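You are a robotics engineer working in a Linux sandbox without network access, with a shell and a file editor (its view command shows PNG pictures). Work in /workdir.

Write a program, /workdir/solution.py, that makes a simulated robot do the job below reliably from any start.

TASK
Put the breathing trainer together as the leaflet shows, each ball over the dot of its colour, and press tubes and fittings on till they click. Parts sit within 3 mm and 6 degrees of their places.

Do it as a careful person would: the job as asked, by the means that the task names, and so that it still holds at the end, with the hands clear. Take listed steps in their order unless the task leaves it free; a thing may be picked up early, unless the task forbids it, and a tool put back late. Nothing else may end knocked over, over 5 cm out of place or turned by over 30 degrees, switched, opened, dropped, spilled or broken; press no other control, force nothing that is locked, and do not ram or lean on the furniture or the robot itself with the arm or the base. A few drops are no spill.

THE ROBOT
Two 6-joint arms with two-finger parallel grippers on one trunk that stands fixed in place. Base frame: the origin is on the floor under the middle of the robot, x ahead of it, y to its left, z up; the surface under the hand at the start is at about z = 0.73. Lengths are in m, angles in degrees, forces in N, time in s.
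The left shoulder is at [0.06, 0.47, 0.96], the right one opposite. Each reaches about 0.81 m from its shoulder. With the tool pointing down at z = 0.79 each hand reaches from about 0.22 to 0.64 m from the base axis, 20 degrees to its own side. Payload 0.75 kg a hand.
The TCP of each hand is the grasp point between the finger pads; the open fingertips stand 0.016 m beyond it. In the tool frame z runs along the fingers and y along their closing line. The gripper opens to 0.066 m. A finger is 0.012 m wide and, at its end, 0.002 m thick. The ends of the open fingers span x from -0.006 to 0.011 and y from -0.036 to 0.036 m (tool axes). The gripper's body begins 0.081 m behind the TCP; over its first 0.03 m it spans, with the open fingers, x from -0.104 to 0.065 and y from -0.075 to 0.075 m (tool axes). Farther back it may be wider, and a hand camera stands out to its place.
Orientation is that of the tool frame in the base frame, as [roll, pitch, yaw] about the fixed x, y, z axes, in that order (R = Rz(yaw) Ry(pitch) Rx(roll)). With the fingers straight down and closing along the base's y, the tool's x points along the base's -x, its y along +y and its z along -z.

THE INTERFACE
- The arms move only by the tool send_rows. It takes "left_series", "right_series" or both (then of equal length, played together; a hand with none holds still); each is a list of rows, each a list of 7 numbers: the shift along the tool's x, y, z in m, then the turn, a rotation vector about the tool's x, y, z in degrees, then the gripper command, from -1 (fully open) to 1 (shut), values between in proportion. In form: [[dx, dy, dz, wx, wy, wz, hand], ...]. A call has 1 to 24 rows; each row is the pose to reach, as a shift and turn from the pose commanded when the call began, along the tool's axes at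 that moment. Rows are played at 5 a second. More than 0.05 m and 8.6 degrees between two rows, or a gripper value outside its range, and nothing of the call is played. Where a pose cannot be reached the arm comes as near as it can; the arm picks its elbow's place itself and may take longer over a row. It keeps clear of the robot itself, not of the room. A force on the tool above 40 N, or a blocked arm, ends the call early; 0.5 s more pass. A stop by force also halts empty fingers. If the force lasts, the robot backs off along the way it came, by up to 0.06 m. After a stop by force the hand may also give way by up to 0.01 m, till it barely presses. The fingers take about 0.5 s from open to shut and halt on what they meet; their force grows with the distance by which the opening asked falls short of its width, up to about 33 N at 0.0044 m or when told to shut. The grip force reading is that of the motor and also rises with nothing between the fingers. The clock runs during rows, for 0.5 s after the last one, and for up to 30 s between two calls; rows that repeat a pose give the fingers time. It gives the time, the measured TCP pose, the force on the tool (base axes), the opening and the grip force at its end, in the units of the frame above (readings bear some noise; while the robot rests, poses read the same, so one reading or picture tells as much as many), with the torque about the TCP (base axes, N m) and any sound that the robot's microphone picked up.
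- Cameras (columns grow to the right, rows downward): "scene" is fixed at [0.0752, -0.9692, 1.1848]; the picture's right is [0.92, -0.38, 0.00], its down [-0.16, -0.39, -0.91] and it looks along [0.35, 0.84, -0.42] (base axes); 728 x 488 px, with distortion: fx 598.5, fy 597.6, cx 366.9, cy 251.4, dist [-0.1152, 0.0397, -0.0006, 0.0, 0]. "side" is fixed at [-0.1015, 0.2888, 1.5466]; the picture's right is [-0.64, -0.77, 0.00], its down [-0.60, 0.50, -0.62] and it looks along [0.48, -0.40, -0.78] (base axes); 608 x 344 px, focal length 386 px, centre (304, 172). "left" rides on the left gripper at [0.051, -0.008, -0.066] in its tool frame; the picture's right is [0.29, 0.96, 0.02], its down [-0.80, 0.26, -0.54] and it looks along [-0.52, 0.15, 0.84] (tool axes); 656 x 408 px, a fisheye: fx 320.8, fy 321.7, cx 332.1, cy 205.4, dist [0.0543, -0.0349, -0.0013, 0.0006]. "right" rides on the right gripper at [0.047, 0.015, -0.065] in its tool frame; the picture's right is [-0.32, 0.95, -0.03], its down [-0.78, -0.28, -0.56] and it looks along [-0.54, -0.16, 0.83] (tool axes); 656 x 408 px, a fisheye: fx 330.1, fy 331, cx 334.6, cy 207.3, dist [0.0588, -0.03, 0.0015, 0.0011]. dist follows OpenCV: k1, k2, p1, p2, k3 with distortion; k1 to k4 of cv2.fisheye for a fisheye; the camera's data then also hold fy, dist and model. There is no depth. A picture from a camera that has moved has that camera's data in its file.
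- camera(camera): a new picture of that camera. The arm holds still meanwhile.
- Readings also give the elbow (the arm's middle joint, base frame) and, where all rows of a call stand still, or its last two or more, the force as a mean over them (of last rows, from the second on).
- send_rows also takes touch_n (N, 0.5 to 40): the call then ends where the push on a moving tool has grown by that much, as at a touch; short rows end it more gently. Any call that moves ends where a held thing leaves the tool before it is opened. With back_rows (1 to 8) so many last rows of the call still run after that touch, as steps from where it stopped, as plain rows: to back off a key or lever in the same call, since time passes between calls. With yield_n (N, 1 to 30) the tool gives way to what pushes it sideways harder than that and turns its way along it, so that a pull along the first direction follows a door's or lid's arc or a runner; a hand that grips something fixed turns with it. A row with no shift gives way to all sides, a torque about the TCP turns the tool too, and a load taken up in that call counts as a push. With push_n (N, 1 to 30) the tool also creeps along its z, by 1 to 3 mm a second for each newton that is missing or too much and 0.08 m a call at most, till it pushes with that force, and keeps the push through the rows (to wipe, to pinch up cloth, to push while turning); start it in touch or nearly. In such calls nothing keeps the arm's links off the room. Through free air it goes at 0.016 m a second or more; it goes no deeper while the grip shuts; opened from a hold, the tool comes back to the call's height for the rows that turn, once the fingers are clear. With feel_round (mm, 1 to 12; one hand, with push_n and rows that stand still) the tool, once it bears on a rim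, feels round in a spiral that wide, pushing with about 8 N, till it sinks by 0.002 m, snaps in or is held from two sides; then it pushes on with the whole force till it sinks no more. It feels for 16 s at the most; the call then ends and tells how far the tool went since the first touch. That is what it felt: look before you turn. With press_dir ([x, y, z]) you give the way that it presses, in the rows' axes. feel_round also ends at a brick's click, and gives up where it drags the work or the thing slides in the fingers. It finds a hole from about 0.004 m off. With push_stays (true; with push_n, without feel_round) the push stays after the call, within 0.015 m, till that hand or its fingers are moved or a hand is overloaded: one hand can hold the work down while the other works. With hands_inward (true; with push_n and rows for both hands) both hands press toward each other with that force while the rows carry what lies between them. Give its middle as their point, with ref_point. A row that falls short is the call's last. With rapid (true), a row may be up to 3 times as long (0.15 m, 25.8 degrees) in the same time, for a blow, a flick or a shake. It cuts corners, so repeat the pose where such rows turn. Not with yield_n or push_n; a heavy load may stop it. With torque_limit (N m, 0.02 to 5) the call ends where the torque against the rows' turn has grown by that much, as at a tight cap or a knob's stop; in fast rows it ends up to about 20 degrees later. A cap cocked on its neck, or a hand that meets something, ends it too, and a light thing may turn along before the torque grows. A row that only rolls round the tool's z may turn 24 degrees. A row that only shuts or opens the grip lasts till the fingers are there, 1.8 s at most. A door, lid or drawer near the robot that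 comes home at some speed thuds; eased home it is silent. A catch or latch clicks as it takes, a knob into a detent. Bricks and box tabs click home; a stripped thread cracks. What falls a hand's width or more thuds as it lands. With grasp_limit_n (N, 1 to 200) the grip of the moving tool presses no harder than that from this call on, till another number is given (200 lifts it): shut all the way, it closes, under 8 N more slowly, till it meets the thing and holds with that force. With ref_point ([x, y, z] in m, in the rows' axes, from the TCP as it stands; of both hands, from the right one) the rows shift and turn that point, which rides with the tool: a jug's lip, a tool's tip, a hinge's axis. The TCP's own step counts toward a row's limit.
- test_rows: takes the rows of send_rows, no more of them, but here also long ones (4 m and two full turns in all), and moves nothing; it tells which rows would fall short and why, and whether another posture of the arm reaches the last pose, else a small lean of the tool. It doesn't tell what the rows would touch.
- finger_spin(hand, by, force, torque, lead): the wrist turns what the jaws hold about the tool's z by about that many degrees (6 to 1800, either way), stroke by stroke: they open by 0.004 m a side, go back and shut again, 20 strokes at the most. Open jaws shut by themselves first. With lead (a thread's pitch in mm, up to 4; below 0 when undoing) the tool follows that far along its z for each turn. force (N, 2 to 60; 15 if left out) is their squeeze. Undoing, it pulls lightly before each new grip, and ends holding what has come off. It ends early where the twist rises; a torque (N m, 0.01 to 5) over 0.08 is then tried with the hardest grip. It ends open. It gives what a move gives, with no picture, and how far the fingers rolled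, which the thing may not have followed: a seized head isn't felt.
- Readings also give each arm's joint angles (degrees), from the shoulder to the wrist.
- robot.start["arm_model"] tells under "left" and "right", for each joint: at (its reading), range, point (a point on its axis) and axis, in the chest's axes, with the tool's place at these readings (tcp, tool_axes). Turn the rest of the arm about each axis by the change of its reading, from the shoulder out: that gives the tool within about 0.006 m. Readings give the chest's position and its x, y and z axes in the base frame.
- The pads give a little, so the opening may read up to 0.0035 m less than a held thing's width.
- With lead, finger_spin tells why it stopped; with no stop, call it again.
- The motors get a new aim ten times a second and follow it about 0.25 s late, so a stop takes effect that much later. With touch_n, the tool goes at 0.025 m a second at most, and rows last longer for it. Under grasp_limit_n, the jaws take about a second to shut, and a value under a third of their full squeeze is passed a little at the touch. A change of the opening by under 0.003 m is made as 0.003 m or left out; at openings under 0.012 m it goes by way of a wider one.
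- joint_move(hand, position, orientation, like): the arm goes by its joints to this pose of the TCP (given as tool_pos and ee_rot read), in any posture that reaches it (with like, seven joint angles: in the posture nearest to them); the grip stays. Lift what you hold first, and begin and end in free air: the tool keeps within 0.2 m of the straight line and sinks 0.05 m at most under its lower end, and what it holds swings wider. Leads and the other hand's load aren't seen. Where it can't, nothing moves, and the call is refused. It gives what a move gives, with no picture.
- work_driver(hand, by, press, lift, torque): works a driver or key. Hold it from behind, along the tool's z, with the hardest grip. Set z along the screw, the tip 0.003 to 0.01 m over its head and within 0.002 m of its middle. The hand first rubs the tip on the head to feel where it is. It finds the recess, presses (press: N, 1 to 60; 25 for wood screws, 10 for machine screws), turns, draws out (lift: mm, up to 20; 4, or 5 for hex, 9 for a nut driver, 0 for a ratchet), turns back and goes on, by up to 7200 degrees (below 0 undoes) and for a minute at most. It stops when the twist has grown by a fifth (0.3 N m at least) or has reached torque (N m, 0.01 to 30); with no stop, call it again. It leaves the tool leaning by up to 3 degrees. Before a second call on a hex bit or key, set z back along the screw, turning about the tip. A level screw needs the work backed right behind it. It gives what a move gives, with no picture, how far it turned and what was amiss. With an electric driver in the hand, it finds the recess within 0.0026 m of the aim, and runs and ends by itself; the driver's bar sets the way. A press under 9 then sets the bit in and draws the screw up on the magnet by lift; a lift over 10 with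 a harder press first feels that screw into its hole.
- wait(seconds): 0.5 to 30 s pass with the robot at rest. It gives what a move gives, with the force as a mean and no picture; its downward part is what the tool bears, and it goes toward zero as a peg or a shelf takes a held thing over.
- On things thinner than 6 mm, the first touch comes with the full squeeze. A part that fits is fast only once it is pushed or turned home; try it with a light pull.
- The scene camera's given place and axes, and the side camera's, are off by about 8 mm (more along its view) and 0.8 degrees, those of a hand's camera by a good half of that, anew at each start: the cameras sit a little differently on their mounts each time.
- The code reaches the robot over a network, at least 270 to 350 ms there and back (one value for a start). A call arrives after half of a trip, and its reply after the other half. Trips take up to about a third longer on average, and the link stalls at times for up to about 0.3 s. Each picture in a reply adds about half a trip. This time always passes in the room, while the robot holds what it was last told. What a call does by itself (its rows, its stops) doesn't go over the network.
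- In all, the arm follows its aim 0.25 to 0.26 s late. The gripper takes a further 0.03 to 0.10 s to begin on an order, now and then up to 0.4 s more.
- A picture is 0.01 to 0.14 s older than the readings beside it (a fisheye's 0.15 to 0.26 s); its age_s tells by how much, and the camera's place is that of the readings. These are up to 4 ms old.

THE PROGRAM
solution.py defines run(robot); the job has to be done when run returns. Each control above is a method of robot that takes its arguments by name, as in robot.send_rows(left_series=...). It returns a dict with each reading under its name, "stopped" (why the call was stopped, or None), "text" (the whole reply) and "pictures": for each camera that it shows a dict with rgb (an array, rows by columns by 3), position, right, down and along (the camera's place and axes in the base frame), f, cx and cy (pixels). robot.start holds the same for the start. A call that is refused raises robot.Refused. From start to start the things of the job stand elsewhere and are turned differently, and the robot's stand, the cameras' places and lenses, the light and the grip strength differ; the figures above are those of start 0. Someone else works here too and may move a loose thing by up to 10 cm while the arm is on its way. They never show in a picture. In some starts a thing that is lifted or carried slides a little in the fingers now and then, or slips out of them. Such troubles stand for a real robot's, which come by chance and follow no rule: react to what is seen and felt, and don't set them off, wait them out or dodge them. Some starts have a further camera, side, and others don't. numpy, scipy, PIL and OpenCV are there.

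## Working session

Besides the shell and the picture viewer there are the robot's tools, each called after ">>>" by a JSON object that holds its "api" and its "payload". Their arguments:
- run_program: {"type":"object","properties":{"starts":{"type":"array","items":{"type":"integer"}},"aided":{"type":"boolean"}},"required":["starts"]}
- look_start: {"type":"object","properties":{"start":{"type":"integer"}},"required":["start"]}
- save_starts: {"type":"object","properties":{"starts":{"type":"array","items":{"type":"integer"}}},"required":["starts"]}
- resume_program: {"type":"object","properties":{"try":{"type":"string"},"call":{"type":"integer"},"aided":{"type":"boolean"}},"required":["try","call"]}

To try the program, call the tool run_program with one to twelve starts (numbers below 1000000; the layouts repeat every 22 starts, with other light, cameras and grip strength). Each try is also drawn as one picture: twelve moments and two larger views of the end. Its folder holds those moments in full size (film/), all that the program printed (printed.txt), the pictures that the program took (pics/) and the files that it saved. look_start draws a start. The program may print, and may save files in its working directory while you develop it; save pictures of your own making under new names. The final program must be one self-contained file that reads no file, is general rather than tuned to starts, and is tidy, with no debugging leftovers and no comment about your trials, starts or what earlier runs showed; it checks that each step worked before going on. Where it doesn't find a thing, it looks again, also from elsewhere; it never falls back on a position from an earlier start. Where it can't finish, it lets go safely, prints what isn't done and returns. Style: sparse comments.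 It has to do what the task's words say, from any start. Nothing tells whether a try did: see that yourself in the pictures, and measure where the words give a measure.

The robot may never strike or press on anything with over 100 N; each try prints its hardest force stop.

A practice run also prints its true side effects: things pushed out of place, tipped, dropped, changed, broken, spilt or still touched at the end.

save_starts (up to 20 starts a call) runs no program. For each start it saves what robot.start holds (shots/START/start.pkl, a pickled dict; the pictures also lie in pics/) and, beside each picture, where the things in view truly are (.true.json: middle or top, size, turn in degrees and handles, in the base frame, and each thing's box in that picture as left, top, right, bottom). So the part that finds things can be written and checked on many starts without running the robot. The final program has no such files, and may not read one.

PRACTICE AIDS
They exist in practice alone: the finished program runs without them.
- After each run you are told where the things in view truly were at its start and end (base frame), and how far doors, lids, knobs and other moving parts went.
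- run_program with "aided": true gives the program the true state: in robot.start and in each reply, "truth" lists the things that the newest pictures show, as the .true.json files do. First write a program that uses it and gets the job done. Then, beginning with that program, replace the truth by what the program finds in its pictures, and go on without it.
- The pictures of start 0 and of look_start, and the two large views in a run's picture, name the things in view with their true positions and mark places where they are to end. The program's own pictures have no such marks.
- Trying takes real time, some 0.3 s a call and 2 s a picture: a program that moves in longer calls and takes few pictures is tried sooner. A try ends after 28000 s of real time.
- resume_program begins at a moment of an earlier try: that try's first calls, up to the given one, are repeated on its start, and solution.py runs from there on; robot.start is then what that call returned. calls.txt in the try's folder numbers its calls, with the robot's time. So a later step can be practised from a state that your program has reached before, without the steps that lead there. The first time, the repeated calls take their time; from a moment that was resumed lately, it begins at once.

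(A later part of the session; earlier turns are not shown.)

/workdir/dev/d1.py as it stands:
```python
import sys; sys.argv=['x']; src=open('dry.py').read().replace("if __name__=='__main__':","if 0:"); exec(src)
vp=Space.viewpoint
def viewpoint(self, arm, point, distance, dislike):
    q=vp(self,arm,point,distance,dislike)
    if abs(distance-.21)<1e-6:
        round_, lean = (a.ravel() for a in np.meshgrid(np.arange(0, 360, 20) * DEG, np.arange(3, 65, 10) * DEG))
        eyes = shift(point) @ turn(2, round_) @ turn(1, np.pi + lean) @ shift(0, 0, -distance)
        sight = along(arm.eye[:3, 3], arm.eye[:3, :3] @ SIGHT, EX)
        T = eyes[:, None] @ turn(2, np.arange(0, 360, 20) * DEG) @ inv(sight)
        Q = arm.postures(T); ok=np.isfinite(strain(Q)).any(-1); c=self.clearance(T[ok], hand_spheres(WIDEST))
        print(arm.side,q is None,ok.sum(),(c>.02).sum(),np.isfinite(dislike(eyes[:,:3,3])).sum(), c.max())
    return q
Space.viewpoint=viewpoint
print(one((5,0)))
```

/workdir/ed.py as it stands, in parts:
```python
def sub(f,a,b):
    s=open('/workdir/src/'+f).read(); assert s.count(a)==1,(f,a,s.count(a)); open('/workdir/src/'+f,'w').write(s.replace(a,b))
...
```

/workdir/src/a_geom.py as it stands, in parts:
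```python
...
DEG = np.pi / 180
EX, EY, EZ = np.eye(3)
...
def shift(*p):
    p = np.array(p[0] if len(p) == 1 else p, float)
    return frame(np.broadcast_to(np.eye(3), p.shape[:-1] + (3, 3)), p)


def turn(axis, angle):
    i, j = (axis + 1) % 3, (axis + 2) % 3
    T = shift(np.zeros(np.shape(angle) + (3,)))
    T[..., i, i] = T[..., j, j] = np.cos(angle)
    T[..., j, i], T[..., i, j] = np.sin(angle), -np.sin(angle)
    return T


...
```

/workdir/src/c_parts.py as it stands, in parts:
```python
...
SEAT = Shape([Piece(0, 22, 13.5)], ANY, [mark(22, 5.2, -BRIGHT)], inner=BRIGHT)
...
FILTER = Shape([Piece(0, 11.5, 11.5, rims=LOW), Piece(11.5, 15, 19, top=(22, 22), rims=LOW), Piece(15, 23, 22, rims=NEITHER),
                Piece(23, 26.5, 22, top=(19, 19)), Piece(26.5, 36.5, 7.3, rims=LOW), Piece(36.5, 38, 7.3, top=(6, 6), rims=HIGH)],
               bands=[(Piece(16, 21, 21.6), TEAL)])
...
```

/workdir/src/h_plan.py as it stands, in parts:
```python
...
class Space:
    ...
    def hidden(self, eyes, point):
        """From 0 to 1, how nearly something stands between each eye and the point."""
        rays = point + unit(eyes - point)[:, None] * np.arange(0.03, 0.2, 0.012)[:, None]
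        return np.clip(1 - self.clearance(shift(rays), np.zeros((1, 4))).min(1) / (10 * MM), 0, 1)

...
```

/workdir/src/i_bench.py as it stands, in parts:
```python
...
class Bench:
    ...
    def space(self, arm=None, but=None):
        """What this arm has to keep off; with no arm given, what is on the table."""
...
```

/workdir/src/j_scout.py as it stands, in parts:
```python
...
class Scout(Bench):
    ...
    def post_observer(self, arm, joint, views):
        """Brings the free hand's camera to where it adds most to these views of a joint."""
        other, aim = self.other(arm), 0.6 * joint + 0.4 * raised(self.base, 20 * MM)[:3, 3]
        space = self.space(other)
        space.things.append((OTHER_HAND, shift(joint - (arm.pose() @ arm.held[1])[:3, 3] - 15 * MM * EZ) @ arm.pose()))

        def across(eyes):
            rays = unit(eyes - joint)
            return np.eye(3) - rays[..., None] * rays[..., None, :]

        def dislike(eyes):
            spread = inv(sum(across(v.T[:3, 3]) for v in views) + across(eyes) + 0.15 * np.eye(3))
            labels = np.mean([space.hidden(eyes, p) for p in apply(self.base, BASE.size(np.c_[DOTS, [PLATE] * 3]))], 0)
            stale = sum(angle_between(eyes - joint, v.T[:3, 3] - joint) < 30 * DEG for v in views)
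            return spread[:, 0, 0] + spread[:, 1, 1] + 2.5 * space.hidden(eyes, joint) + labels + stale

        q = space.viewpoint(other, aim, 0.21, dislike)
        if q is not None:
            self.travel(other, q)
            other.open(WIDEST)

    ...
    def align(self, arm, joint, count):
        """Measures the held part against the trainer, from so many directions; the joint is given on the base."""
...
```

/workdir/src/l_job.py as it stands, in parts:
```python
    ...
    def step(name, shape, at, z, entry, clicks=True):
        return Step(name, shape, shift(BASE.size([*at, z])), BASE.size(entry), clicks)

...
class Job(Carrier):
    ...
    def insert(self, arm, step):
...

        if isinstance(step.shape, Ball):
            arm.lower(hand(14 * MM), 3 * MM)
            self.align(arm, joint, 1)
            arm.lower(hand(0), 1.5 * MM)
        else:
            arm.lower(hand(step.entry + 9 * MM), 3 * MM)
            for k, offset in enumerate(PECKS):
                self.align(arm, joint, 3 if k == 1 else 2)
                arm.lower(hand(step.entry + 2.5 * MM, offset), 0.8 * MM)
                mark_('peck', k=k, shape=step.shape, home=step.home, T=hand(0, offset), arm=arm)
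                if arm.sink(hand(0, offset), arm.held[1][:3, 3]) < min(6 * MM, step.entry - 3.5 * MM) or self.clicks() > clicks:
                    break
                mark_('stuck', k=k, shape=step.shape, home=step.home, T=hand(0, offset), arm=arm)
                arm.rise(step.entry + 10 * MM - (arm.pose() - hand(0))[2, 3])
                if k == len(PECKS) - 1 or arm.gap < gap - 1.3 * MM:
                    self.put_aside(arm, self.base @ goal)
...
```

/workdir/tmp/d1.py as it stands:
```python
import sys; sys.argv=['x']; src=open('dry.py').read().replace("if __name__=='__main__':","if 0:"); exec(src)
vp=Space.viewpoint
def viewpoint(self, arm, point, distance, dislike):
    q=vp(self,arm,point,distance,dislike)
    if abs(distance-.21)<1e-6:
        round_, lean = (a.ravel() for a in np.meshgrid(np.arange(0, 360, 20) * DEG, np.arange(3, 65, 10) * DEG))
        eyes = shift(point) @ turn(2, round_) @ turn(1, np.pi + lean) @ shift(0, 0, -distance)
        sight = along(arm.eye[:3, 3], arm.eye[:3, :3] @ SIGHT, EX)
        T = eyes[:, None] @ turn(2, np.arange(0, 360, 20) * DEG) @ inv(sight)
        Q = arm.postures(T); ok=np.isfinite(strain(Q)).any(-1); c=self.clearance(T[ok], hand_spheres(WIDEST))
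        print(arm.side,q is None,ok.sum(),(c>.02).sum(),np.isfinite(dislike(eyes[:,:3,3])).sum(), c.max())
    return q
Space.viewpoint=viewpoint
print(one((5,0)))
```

```bash
cd /workdir/dev; export OMP_NUM_THREADS=1; ls ../runs; python rep.py 018_start222 joint,attempt | head -70; cat core.py; cat pk.py
```

```text
003_start0
004_start0
005_start0
006_start0
007_start3
007_start8
008_start8
009_start110
009_start111
009_start112
009_start113
009_start114
009_start115
009_start116
009_start117
009_start118
009_start119
009_start120
010_start118
010_start124
010_start129
011_start118
012_start115
012_start118
012_start129
013_start115
014_start115
015_start115
016_start115
017_start115
018_start220
018_start221
018_start222
018_start223
018_start224
018_start225
97 attempt seat for the red ball 0 None 
123 joint l SEAT [ 0.  -0.   0.1] [-0.2  0.1 -0. ] 26/47
135 joint l SEAT [-0.   0.   0.1] [0.1 0.  0. ] 28/47
151 attempt seat for the yellow ball 0 None 
177 joint l SEAT [0.  0.1 0. ] [-0.2 -0.1 -0. ] 30/47
189 joint l SEAT [-0.1  0.   0.1] [-0.  -0.1  0. ] 29/47
204 attempt seat for the green ball 0 None 
230 joint r SEAT [-0.1 -0.   0.2] [-0. -0. -0.] 29/45
242 joint r SEAT [-0.1  0.1  0. ] [ 0.  -0.1  0. ] 32/45
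257 attempt tube for the red ball 0 None 
284 joint l TUBE [-0.3 -0.2 -0.2] [ 0.1  0.2 -0. ] 60/133
295 joint l TUBE [-0.8 -0.3 -0.4] [0.  0.1 0.1] 60/139 34/104
317 joint l TUBE [-0.4 -0.3  0.9] [-0.2  0.3 -0.1] 55/146 43/104 46/98
338 attempt tube for the yellow ball 0 None 
367 joint l TUBE [-0.8 -0.5 -0.2] [ 0.2  0.3 -0.1] 71/146
377 joint l TUBE [-0.7 -0.3  0.1] [ 0.  -0.2  0.1] 57/143 43/108
400 joint l TUBE [ 0.1 -0.1  1.2] [-0.   0.1 -0.2] 60/152 37/108 41/152
419 joint l TUBE [-0.7 -0.4  0. ] [ 0.  -0.2  0.1] 62/151 46/152
438 joint l TUBE [-0.8 -0.5  0.3] [-0.   0.1 -0. ] 63/152 44/152
460 attempt tube for the green ball 0 None 
490 joint l TUBE [-0.3 -0.1  0.7] [ 0.1 -0.4  0.1] 56/130
500 joint l TUBE [-0.7 -0.   1. ] [ 0.2 -0.3  0.2] 63/129 27/110
524 joint l TUBE [-1.4 -0.6 -0. ] [-0.2  0.5  0.2] 45/131 34/121 44/129
544 attempt red ball 0 None 
573 joint l red [0.2 0.7 0.9] [-0.   0.2 -0.2] 11/18
579 joint l red [0.1 0.5 0.7] [ 0.   0.2 -0.2] 12/18
594 attempt yellow ball 0 None 
621 joint l yellow [ 0.8 -0.3 -0.2] [ 0.   0.2 -0.2] 10/18
627 joint l yellow [ 0.5 -0.1  0.2] [ 0.   0.1 -0.2] 12/18
636 attempt green ball 0 None 
662 joint l green [0.5 0.1 0.3] [ 0.   0.2 -0.1] 14/19
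668 joint l green [ 0.4 -0.3  0.2] [ 0.1  0.1 -0.1] 15/19
677 attempt head 0 None 
708 joint r HEAD [0.6 0.2 0.5] [ 0.1 -0.   0.2] 48/55 26/48
721 joint r HEAD [-0.1  0.2  1. ] [-0.1  0.1 -0.3] 46/55 52/75 28/57
739 attempt filter 0 None 
768 joint r FILTER [ 0.1 -0.2  1.6] [-0.4  0.3  0. ] 42/85
780 joint r FILTER [ 0.  -0.3  0.8] [0.2 0.5 0. ] 40/86
799 attempt neck 0 None 
828 joint r NECK [0.1 0.1 0.9] [-0.4  0.6 -0.2] 24/41
839 joint r NECK [-0.  -0.2  1. ] [-0.6  0.6 -0. ] 23/41 13/31
856 attempt mouthpiece 0 None 
888 joint r MOUTHPIECE [-0.9  0.1 -0.1] [-0.1 -0.2 -0.2] 37/53
904 joint r MOUTHPIECE [ 0.4 -1.2  1.6] [ 0.3 -0.  -2.8] 33/53 18/30 15/23
934 joint r MOUTHPIECE [ 4.5  6.3 -2.3] [-0.6 -0.3 -0.3] 40/54 6/23 14/34 14/34
968 joint r MOUTHPIECE [-3.2  5.1  1.8] [-3.2 -1.5  0.7] 30/55 12/23 9/20
import pickle,glob,sys,time,os
SRC='/workdir/src/'
for _f in open(SRC+'order.txt').read().split(): exec(compile(open(SRC+_f).read(),SRC+_f,'exec'))
np.set_printoptions(precision=2,suppress=True,linewidth=200)
class Stub:
    def __init__(s,start): s.start=start
def readlog(run):
    run=os.path.basename(sorted(glob.glob('/workdir/runs/*'+str(run)))[-1]); L=pickle.load(open('/workdir/runs/%s/log.pkl'%run,'rb')); L[0]['run']=run
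    for e in L:
        if run<'018' and 'scale' in e: e['scale']*=168/180
    return L
def pic(L,i):
    s=L[i]['kw']['camera']; p=L[i]['r']['pictures'][s]
    return dict(p,rgb=cv2.imread('/workdir/runs/%s/%s'%(L[0]['run'],p['rgb']))[...,::-1].copy()) if isinstance(p['rgb'],str) else p
def shape_of(n): return BALLS.get(n) or globals()[n]
def view_at(L,i):
    """the last picture before mark i, with that mark's calibration"""
    m=L[i]; a=Arm(Stub(L[0]['r']),m['side']); a.__dict__.update(m['cal']); Shape.scale=m['scale']
    while L[i]['n']!='camera' or L[i]['kw']['camera']!=a.side: i-=1
    j=i
    while 't' not in L[j].get('r',{}) or L[j]['n']=='camera': j-=1
    a.note(L[j]['r']); v=View(pic(L,i),a); v.i=i; v.truth=L[i]['r'].get('truth'); return v
def load(run):
    L=readlog(run); rb=Stub(L[0]['r']); arms={s:Arm(rb,s) for s in('left','right')}; views=[]; tag=None
    for s,a in arms.items(): v=View(rb.start['pictures'][s],a); v.tag='start'; v.truth=rb.start.get('truth'); v.i=0; views.append(v)
    for i,e in enumerate(L[1:]):
        if e['n']=='mark': tag=e['what']
        elif 't' in e.get('r',{}):
            for a in arms.values(): a.note(e['r'])
        elif e['n']=='camera' and e['kw']['camera'] in arms:
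            s=e['kw']['camera']; v=View(pic(L,i+1),arms[s]); v.tag=tag; v.truth=e['r'].get('truth'); v.i=i+1; views.append(v)
    return arms,views,L
def draw(v,things,k=1,crop=None,gain=True,mask=False):
    im=v.rgb[...,::-1].astype('f'); im=np.clip(im*(230/np.percentile(im,98) if gain else 1),0,255).astype('u1')
    if mask: im[v.clear==0]=im[v.clear==0]//2+np.array([60,0,0],'u1')
    im=cv2.resize(im,None,fx=k,fy=k,interpolation=cv2.INTER_CUBIC); c=None
    for shape,T in things:
        P,X,step,con=outline(v,shape,T); o,w,seen=measure(v,X,step,con,2); uv=(v.project(X)+.5)*k-.5; c=uv.mean(0) if c is None else c
        for u,o,w,s in zip(uv,o,w,seen):
            if s: cv2.circle(im,tuple(int(round(a)) for a in u),0 if k<2 else 1,(0,255,255) if w>0 and abs(o)<1 else (0,0,255),-1)
    if crop: im=cv2.getRectSubPix(im,(crop,crop) if np.isscalar(crop) else crop,tuple(float(round(a)) for a in c))
    return im
def sheet(ims,cols,out='/workdir/tmp/a.png'):
    ims=list(ims); ims+=[ims[0]*0]*(-len(ims)%cols); cv2.imwrite(out,np.vstack([np.hstack(ims[i:i+cols]) for i in range(0,len(ims),cols)]))
def prepared(run,n=99):
    arms,views,L=load(run); A=list(arms.values()); f='/workdir/runs/%s/cal.pkl'%run
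    if os.path.exists(f):
        st,table,B,Shape.scale=pickle.load(open(f,'rb'))
        for a,d in zip(A,st): a.__dict__.update(d)
    else:
        Shape.scale=0.965
        for a in A: find_eye(a,[v for v in views if v.arm is a and v.gap>.064][:6])
        for v in views: v.place()
        S=[]
        for v in views[:n]:
            q=sight_base(v,.73)
            if q: S.append(Sighting(v,q))
        table,B=calibrate(A,S); print(run,[int(s.epoch) for s in S],B[:3,3],Shape.scale)
        pickle.dump(([{k:a.__dict__[k] for k in('eye','offset','flex','root','tip')} for a in A],table,B,Shape.scale),open(f,'wb'))
    for v in views: v.place()
    return arms,views,L,table,B
KINDS={'ball seat':SEAT,'clear tube':TUBE,'red ball':BALLS['red'],'yellow ball':BALLS['yellow'],'green ball':BALLS['green'],'trainer head':HEAD,'round filter':FILTER,'ribbed neck':NECK,'flat mouthpiece':MOUTHPIECE}
def truths(L,name):
    out=[]
    for e in L:
        for t in e.get('r',{}).get('truth') or []:
            if t['name']==name and not any(norm(np.subtract(t['centre'],o['centre']))<.004 for o in out): out.append(t)
    return out
def mark_(*a,**k): pass
_SH={'B0':BOARDS[0],'B1':BOARDS[1],'U0':UNSEEN[0][0],'U1':UNSEEN[1][0]}
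def shape_of(n): return BALLS.get(n) or _SH.get(n) or globals()[n]
def name_of(shape): return next((k for k,v in [*_SH.items(),*BALLS.items(),*globals().items()] if v is shape and k not in('shape','sh','s')),None)
def job_at(L,i):
    """a Job in the state of mark i (survey or attempt)"""
    m=L[i]; j=Job(Stub(L[0]['r'])); Shape.scale,j.table,j.base=m['scale'],m['table'],m['base']
    for k in m['things']: j.__dict__[k]=[(shape_of(s),T) for s,T in m['things'][k]]
    k=i
    while 't' not in L[k].get('r',{}) or L[k]['n']=='camera': k-=1
    for a,d in zip(j.arms,m['arms']): a.note(L[k]['r']); a.__dict__.update(d); a.held=a.held and (shape_of(a.held[0]),a.held[1])
    return j
def views_in(L,j,lo,hi):
    out=[]
    for i in range(lo,hi):
        e=L[i]
        if e['n']=='camera' and e['kw']['camera'] in('left','right'):
            a=j.arms[e['kw']['camera']=='right']; v=View(pic(L,i),a); v.i=v.index=i; v.truth=e['r'].get('truth'); out.append(v)
        elif 't' in e.get('r',{}):
            for a in j.arms: a.note(e['r'])
    return out
def marks(L,*what): return [i for i,e in enumerate(L) if e['n']=='mark' and e['what'] in what]
def mm(p): return '(%s)'%','.join('%.0f'%(1000*a) for a in p)
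def told(sh,T): return '%s%s t%d y%d'%(name_of(sh),mm(sh.middle(T)),angle_between(T[:3,2],EZ)/DEG,(yaw_of(T) if T[2,2]>.7 else np.arctan2(T[1,2],T[0,2]))/DEG)
def surveys(): return sorted(os.path.basename(os.path.dirname(f)) for f in glob.glob('/workdir/runs/*/log.pkl') if '/009_' in f or os.path.basename(os.path.dirname(f))>'018')
def survey_of(run):
    """views, table, base, fixtures, log up to the survey's end"""
    if run<'018':
        arms,views,L,table,B=prepared(run); return views,table,B,find_fixtures([v.without([(BASE,B)]) for v in views],table),L
    L=readlog(run); k=marks(L,'survey')
    if not k or k[0]<20: return None
    j=job_at(L,k[0]); return views_in(L,j,1,k[0]),j.table,j.base,j.fixtures,L[:k[0]]
# believed vs true place of the held part relative to the base at each peck
from core import *
np.set_printoptions(precision=1)
NM={v:k for k,v in KINDS.items()}
for run in sys.argv[2:]:
    L=readlog(run)
    for i in marks(L,'peck','stuck','sunk','let'):
        m=L[i]; sh=shape_of(m['shape']); Shape.scale=m['scale']
        if m['shape'] not in sys.argv[1].split(','): continue
        base=L[max(k for k in marks(L,'joint') if k<i)]['base']; k=i
        while 'r' not in L[k]: k-=1
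        tr=L[k]['r']['truth']; b=[t for t in tr if t['name'].endswith('trainer base')]
        if not b: continue
        t=b[0]; B=shift(t['centre'])@turn(2,t['yaw']*DEG); B[2,3]-=t['size'][2]/2
        P=m['pose']@m['held']; c=[t for t in tr if t['name']==NM[sh]]
        if not c: continue
        t=min(c,key=lambda t:norm(sh.middle(P)-t['centre'])); H=base@m['home']
        true=(np.array(t['centre'])-sh.middle(B@m['home']))*1000; bel=(sh.middle(P)-sh.middle(H))*1000
        print(run,i,m['what'],m['k'],m['shape'],'foot',(P-H)[:3,3]*1000,'mid',bel,'true',true,'tilt',P[:2,2]/DEG,min(t['tilt'],180-t['tilt']),'F',m['force'],*(['yaw %.1f %.1f'%(wrap(2*(yaw_of(P)-yaw_of(H)))/2/DEG,wrap(2*(t['yaw']*DEG-yaw_of(B)))/2/DEG)] if sh in(HEAD,MOUTHPIECE) else []))
```

```bash
cd /workdir; python - <<'E'
from ed import *
sub('src/h_plan.py','''        round_, lean = (a.ravel() for a in np.meshgrid(np.arange(0, 360, 20) * DEG, np.arange(3, 65, 10) * DEG))
        eyes = shift(point) @ turn(2, round_) @ turn(1, np.pi + lean) @ shift(0, 0, -distance)
''','''        round_, lean, far = (a.ravel() for a in np.meshgrid(np.arange(0, 360, 20) * DEG, np.arange(3, 65, 10) * DEG, distances))
        eyes = shift(point) @ turn(2, round_) @ turn(1, np.pi + lean) @ shift(np.outer(far, -EZ))
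''')
sub('src/h_plan.py','def viewpoint(self, arm, point, distance, dislike)','def viewpoint(self, arm, point, distances, dislike)')
sub('src/j_scout.py','''2.5 * space.hidden(eyes, joint) + labels + stale
''','''2.5 * space.hidden(eyes, joint) + labels + stale + 15 * norm(eyes - aim, axis=1)
''')
sub('src/j_scout.py','space.viewpoint(other, aim, 0.21, dislike)','space.viewpoint(other, aim, (0.21, 0.25, 0.3), dislike)')
sub('src/l_job.py','self.align(arm, joint, 3 if k == 1 else 2)','self.align(arm, joint, 2 + (k == 1) - (step.shape in (SEAT, FILTER) and k < 2))')
E
cat ed.py; cd dev; export OMP_NUM_THREADS=1; rm d1.py; timeout 550 python dry.py 1 5 8 14 9 2>&1 | tail -30; cd ..; ./mk.sh log
```

```text
def sub(f,a,b):
    s=open('/workdir/src/'+f).read(); assert s.count(a)==1,(f,a,s.count(a)); open('/workdir/src/'+f,'w').write(s.replace(a,b))
def between(f,a,z,b):
    """replace from the start of a up to (not including) z; z None = end"""
    s=open('/workdir/src/'+f).read(); assert s.count(a)==1,(f,a,s.count(a)); i=s.index(a); j=len(s) if z is None else s.index(z,i+1)
    open('/workdir/src/'+f,'w').write(s[:i]+b+s[j:])
 5 v9 1.8 (0.34 -0.07 60)  S0.6 S0.3NOWATCH S0.3NOWATCH T1.2l6 T1.2l6 T1.3l6 r0.4 y0.2 g0.2 H0.0NOWATCH F0.1NOWATCH N2.3r5 M1.5r6 n82 t8
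 8 v9 10.6 (0.32 -0.08 30)  S0.7NOWATCH S0.4NOWATCH S0.4 T0.3l2 T1.2l6 T1.4l7 r0.3 y0.2 g0.5 H0.0 F0.1NOWATCH N1.1r6 Minfr11[A1.8]1.7r8 n90 t13
14 v9 16.6 (0.39 -0.03 40)  S0.5NOWATCH S0.3 S0.3 T1.2l6 T1.5l7 T1.6l6 r0.5 y0.3 g0.3 H0.1 F0.1NOWATCH N1.2r6 M1.9r6 n93 t7
 9 v9 0.1 (0.40 -0.03 35)  S0.6NOWATCH S0.4NOWATCH S0.4 T1.2l6 T2.0l6 T2.3l7 r0.4 y0.4 g0.3 H0.1 F0.1NOWATCH N2.5r9 M2.5r6 n82 t9Traceback (most recent call last):
  File "<stdin>", line 2, in <module>
  File "/workdir/ed.py", line 2, in sub
    s=open('/workdir/src/'+f).read(); assert s.count(a)==1,(f,a,s.count(a)); open('/workdir/src/'+f,'w').write(s.replace(a,b))
      ~~~~^^^^^^^^^^^^^^^^^^^
FileNotFoundError: [Errno 2] No such file or directory: '/workdir/src/src/h_plan.py'
```

```bash
cd /workdir; python - <<'E'
from ed import *
sub('h_plan.py','''        round_, lean = (a.ravel() for a in np.meshgrid(np.arange(0, 360, 20) * DEG, np.arange(3, 65, 10) * DEG))
        eyes = shift(point) @ turn(2, round_) @ turn(1, np.pi + lean) @ shift(0, 0, -distance)
''','''        round_, lean, far = (a.ravel() for a in np.meshgrid(np.arange(0, 360, 20) * DEG, np.arange(3, 65, 10) * DEG, distances))
        eyes = shift(point) @ turn(2, round_) @ turn(1, np.pi + lean) @ shift(np.outer(far, -EZ))
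''')
sub('h_plan.py','def viewpoint(self, arm, point, distance, dislike)','def viewpoint(self, arm, point, distances, dislike)')
sub('j_scout.py','''2.5 * space.hidden(eyes, joint) + labels + stale
''','''2.5 * space.hidden(eyes, joint) + labels + stale + 15 * norm(eyes - aim, axis=1)
''')
sub('j_scout.py','space.viewpoint(other, aim, 0.21, dislike)','space.viewpoint(other, aim, (0.21, 0.25, 0.3), dislike)')
sub('l_job.py','self.align(arm, joint, 3 if k == 1 else 2)','self.align(arm, joint, 2 + (k == 1) - (step.shape in (SEAT, FILTER) and k < 2))')
E
cd dev; export OMP_NUM_THREADS=1; timeout 550 python dry.py 0 5 8 14 9 2>&1 | tail -30; cd ..; ./mk.sh log
```

```text
 5 v9 1.8 (0.34 -0.07 60)  S0.6 S0.3 S0.3 T1.2l6 T1.2l6 T1.2l6 r0.4 y0.2 g0.2 H0.0 F0.1 N3.3r6 M1.4r6 n85 t8
 8 v9 10.6 (0.32 -0.08 30)  S0.7 S0.4 S0.4 T0.3l2 T1.3l6 T1.4l7 r0.3 y0.2 g0.5 H0.0 F0.1 N1.2r6 M4.1r11[A2.2]1.7r7 n85 t14
14 v9 16.6 (0.39 -0.03 40)  S0.5 S0.3 S0.3 T1.2l7 T1.4l4 T1.9l7 r0.5 y0.3 g0.3 H0.1 F0.1 N1.1r6 MFAIL(there is no place to put the part down)infr10[Ainf] n77 t8
 9 v9 0.1 (0.40 -0.03 35)  S0.6 S0.4 S0.4 T1.2l6 T1.5l7 T2.1l6 r0.4 y0.4 g0.3 H0.1 F0.1 N1.5r7 M4.2r10[A1.9]1.6r7 n79 t14
```

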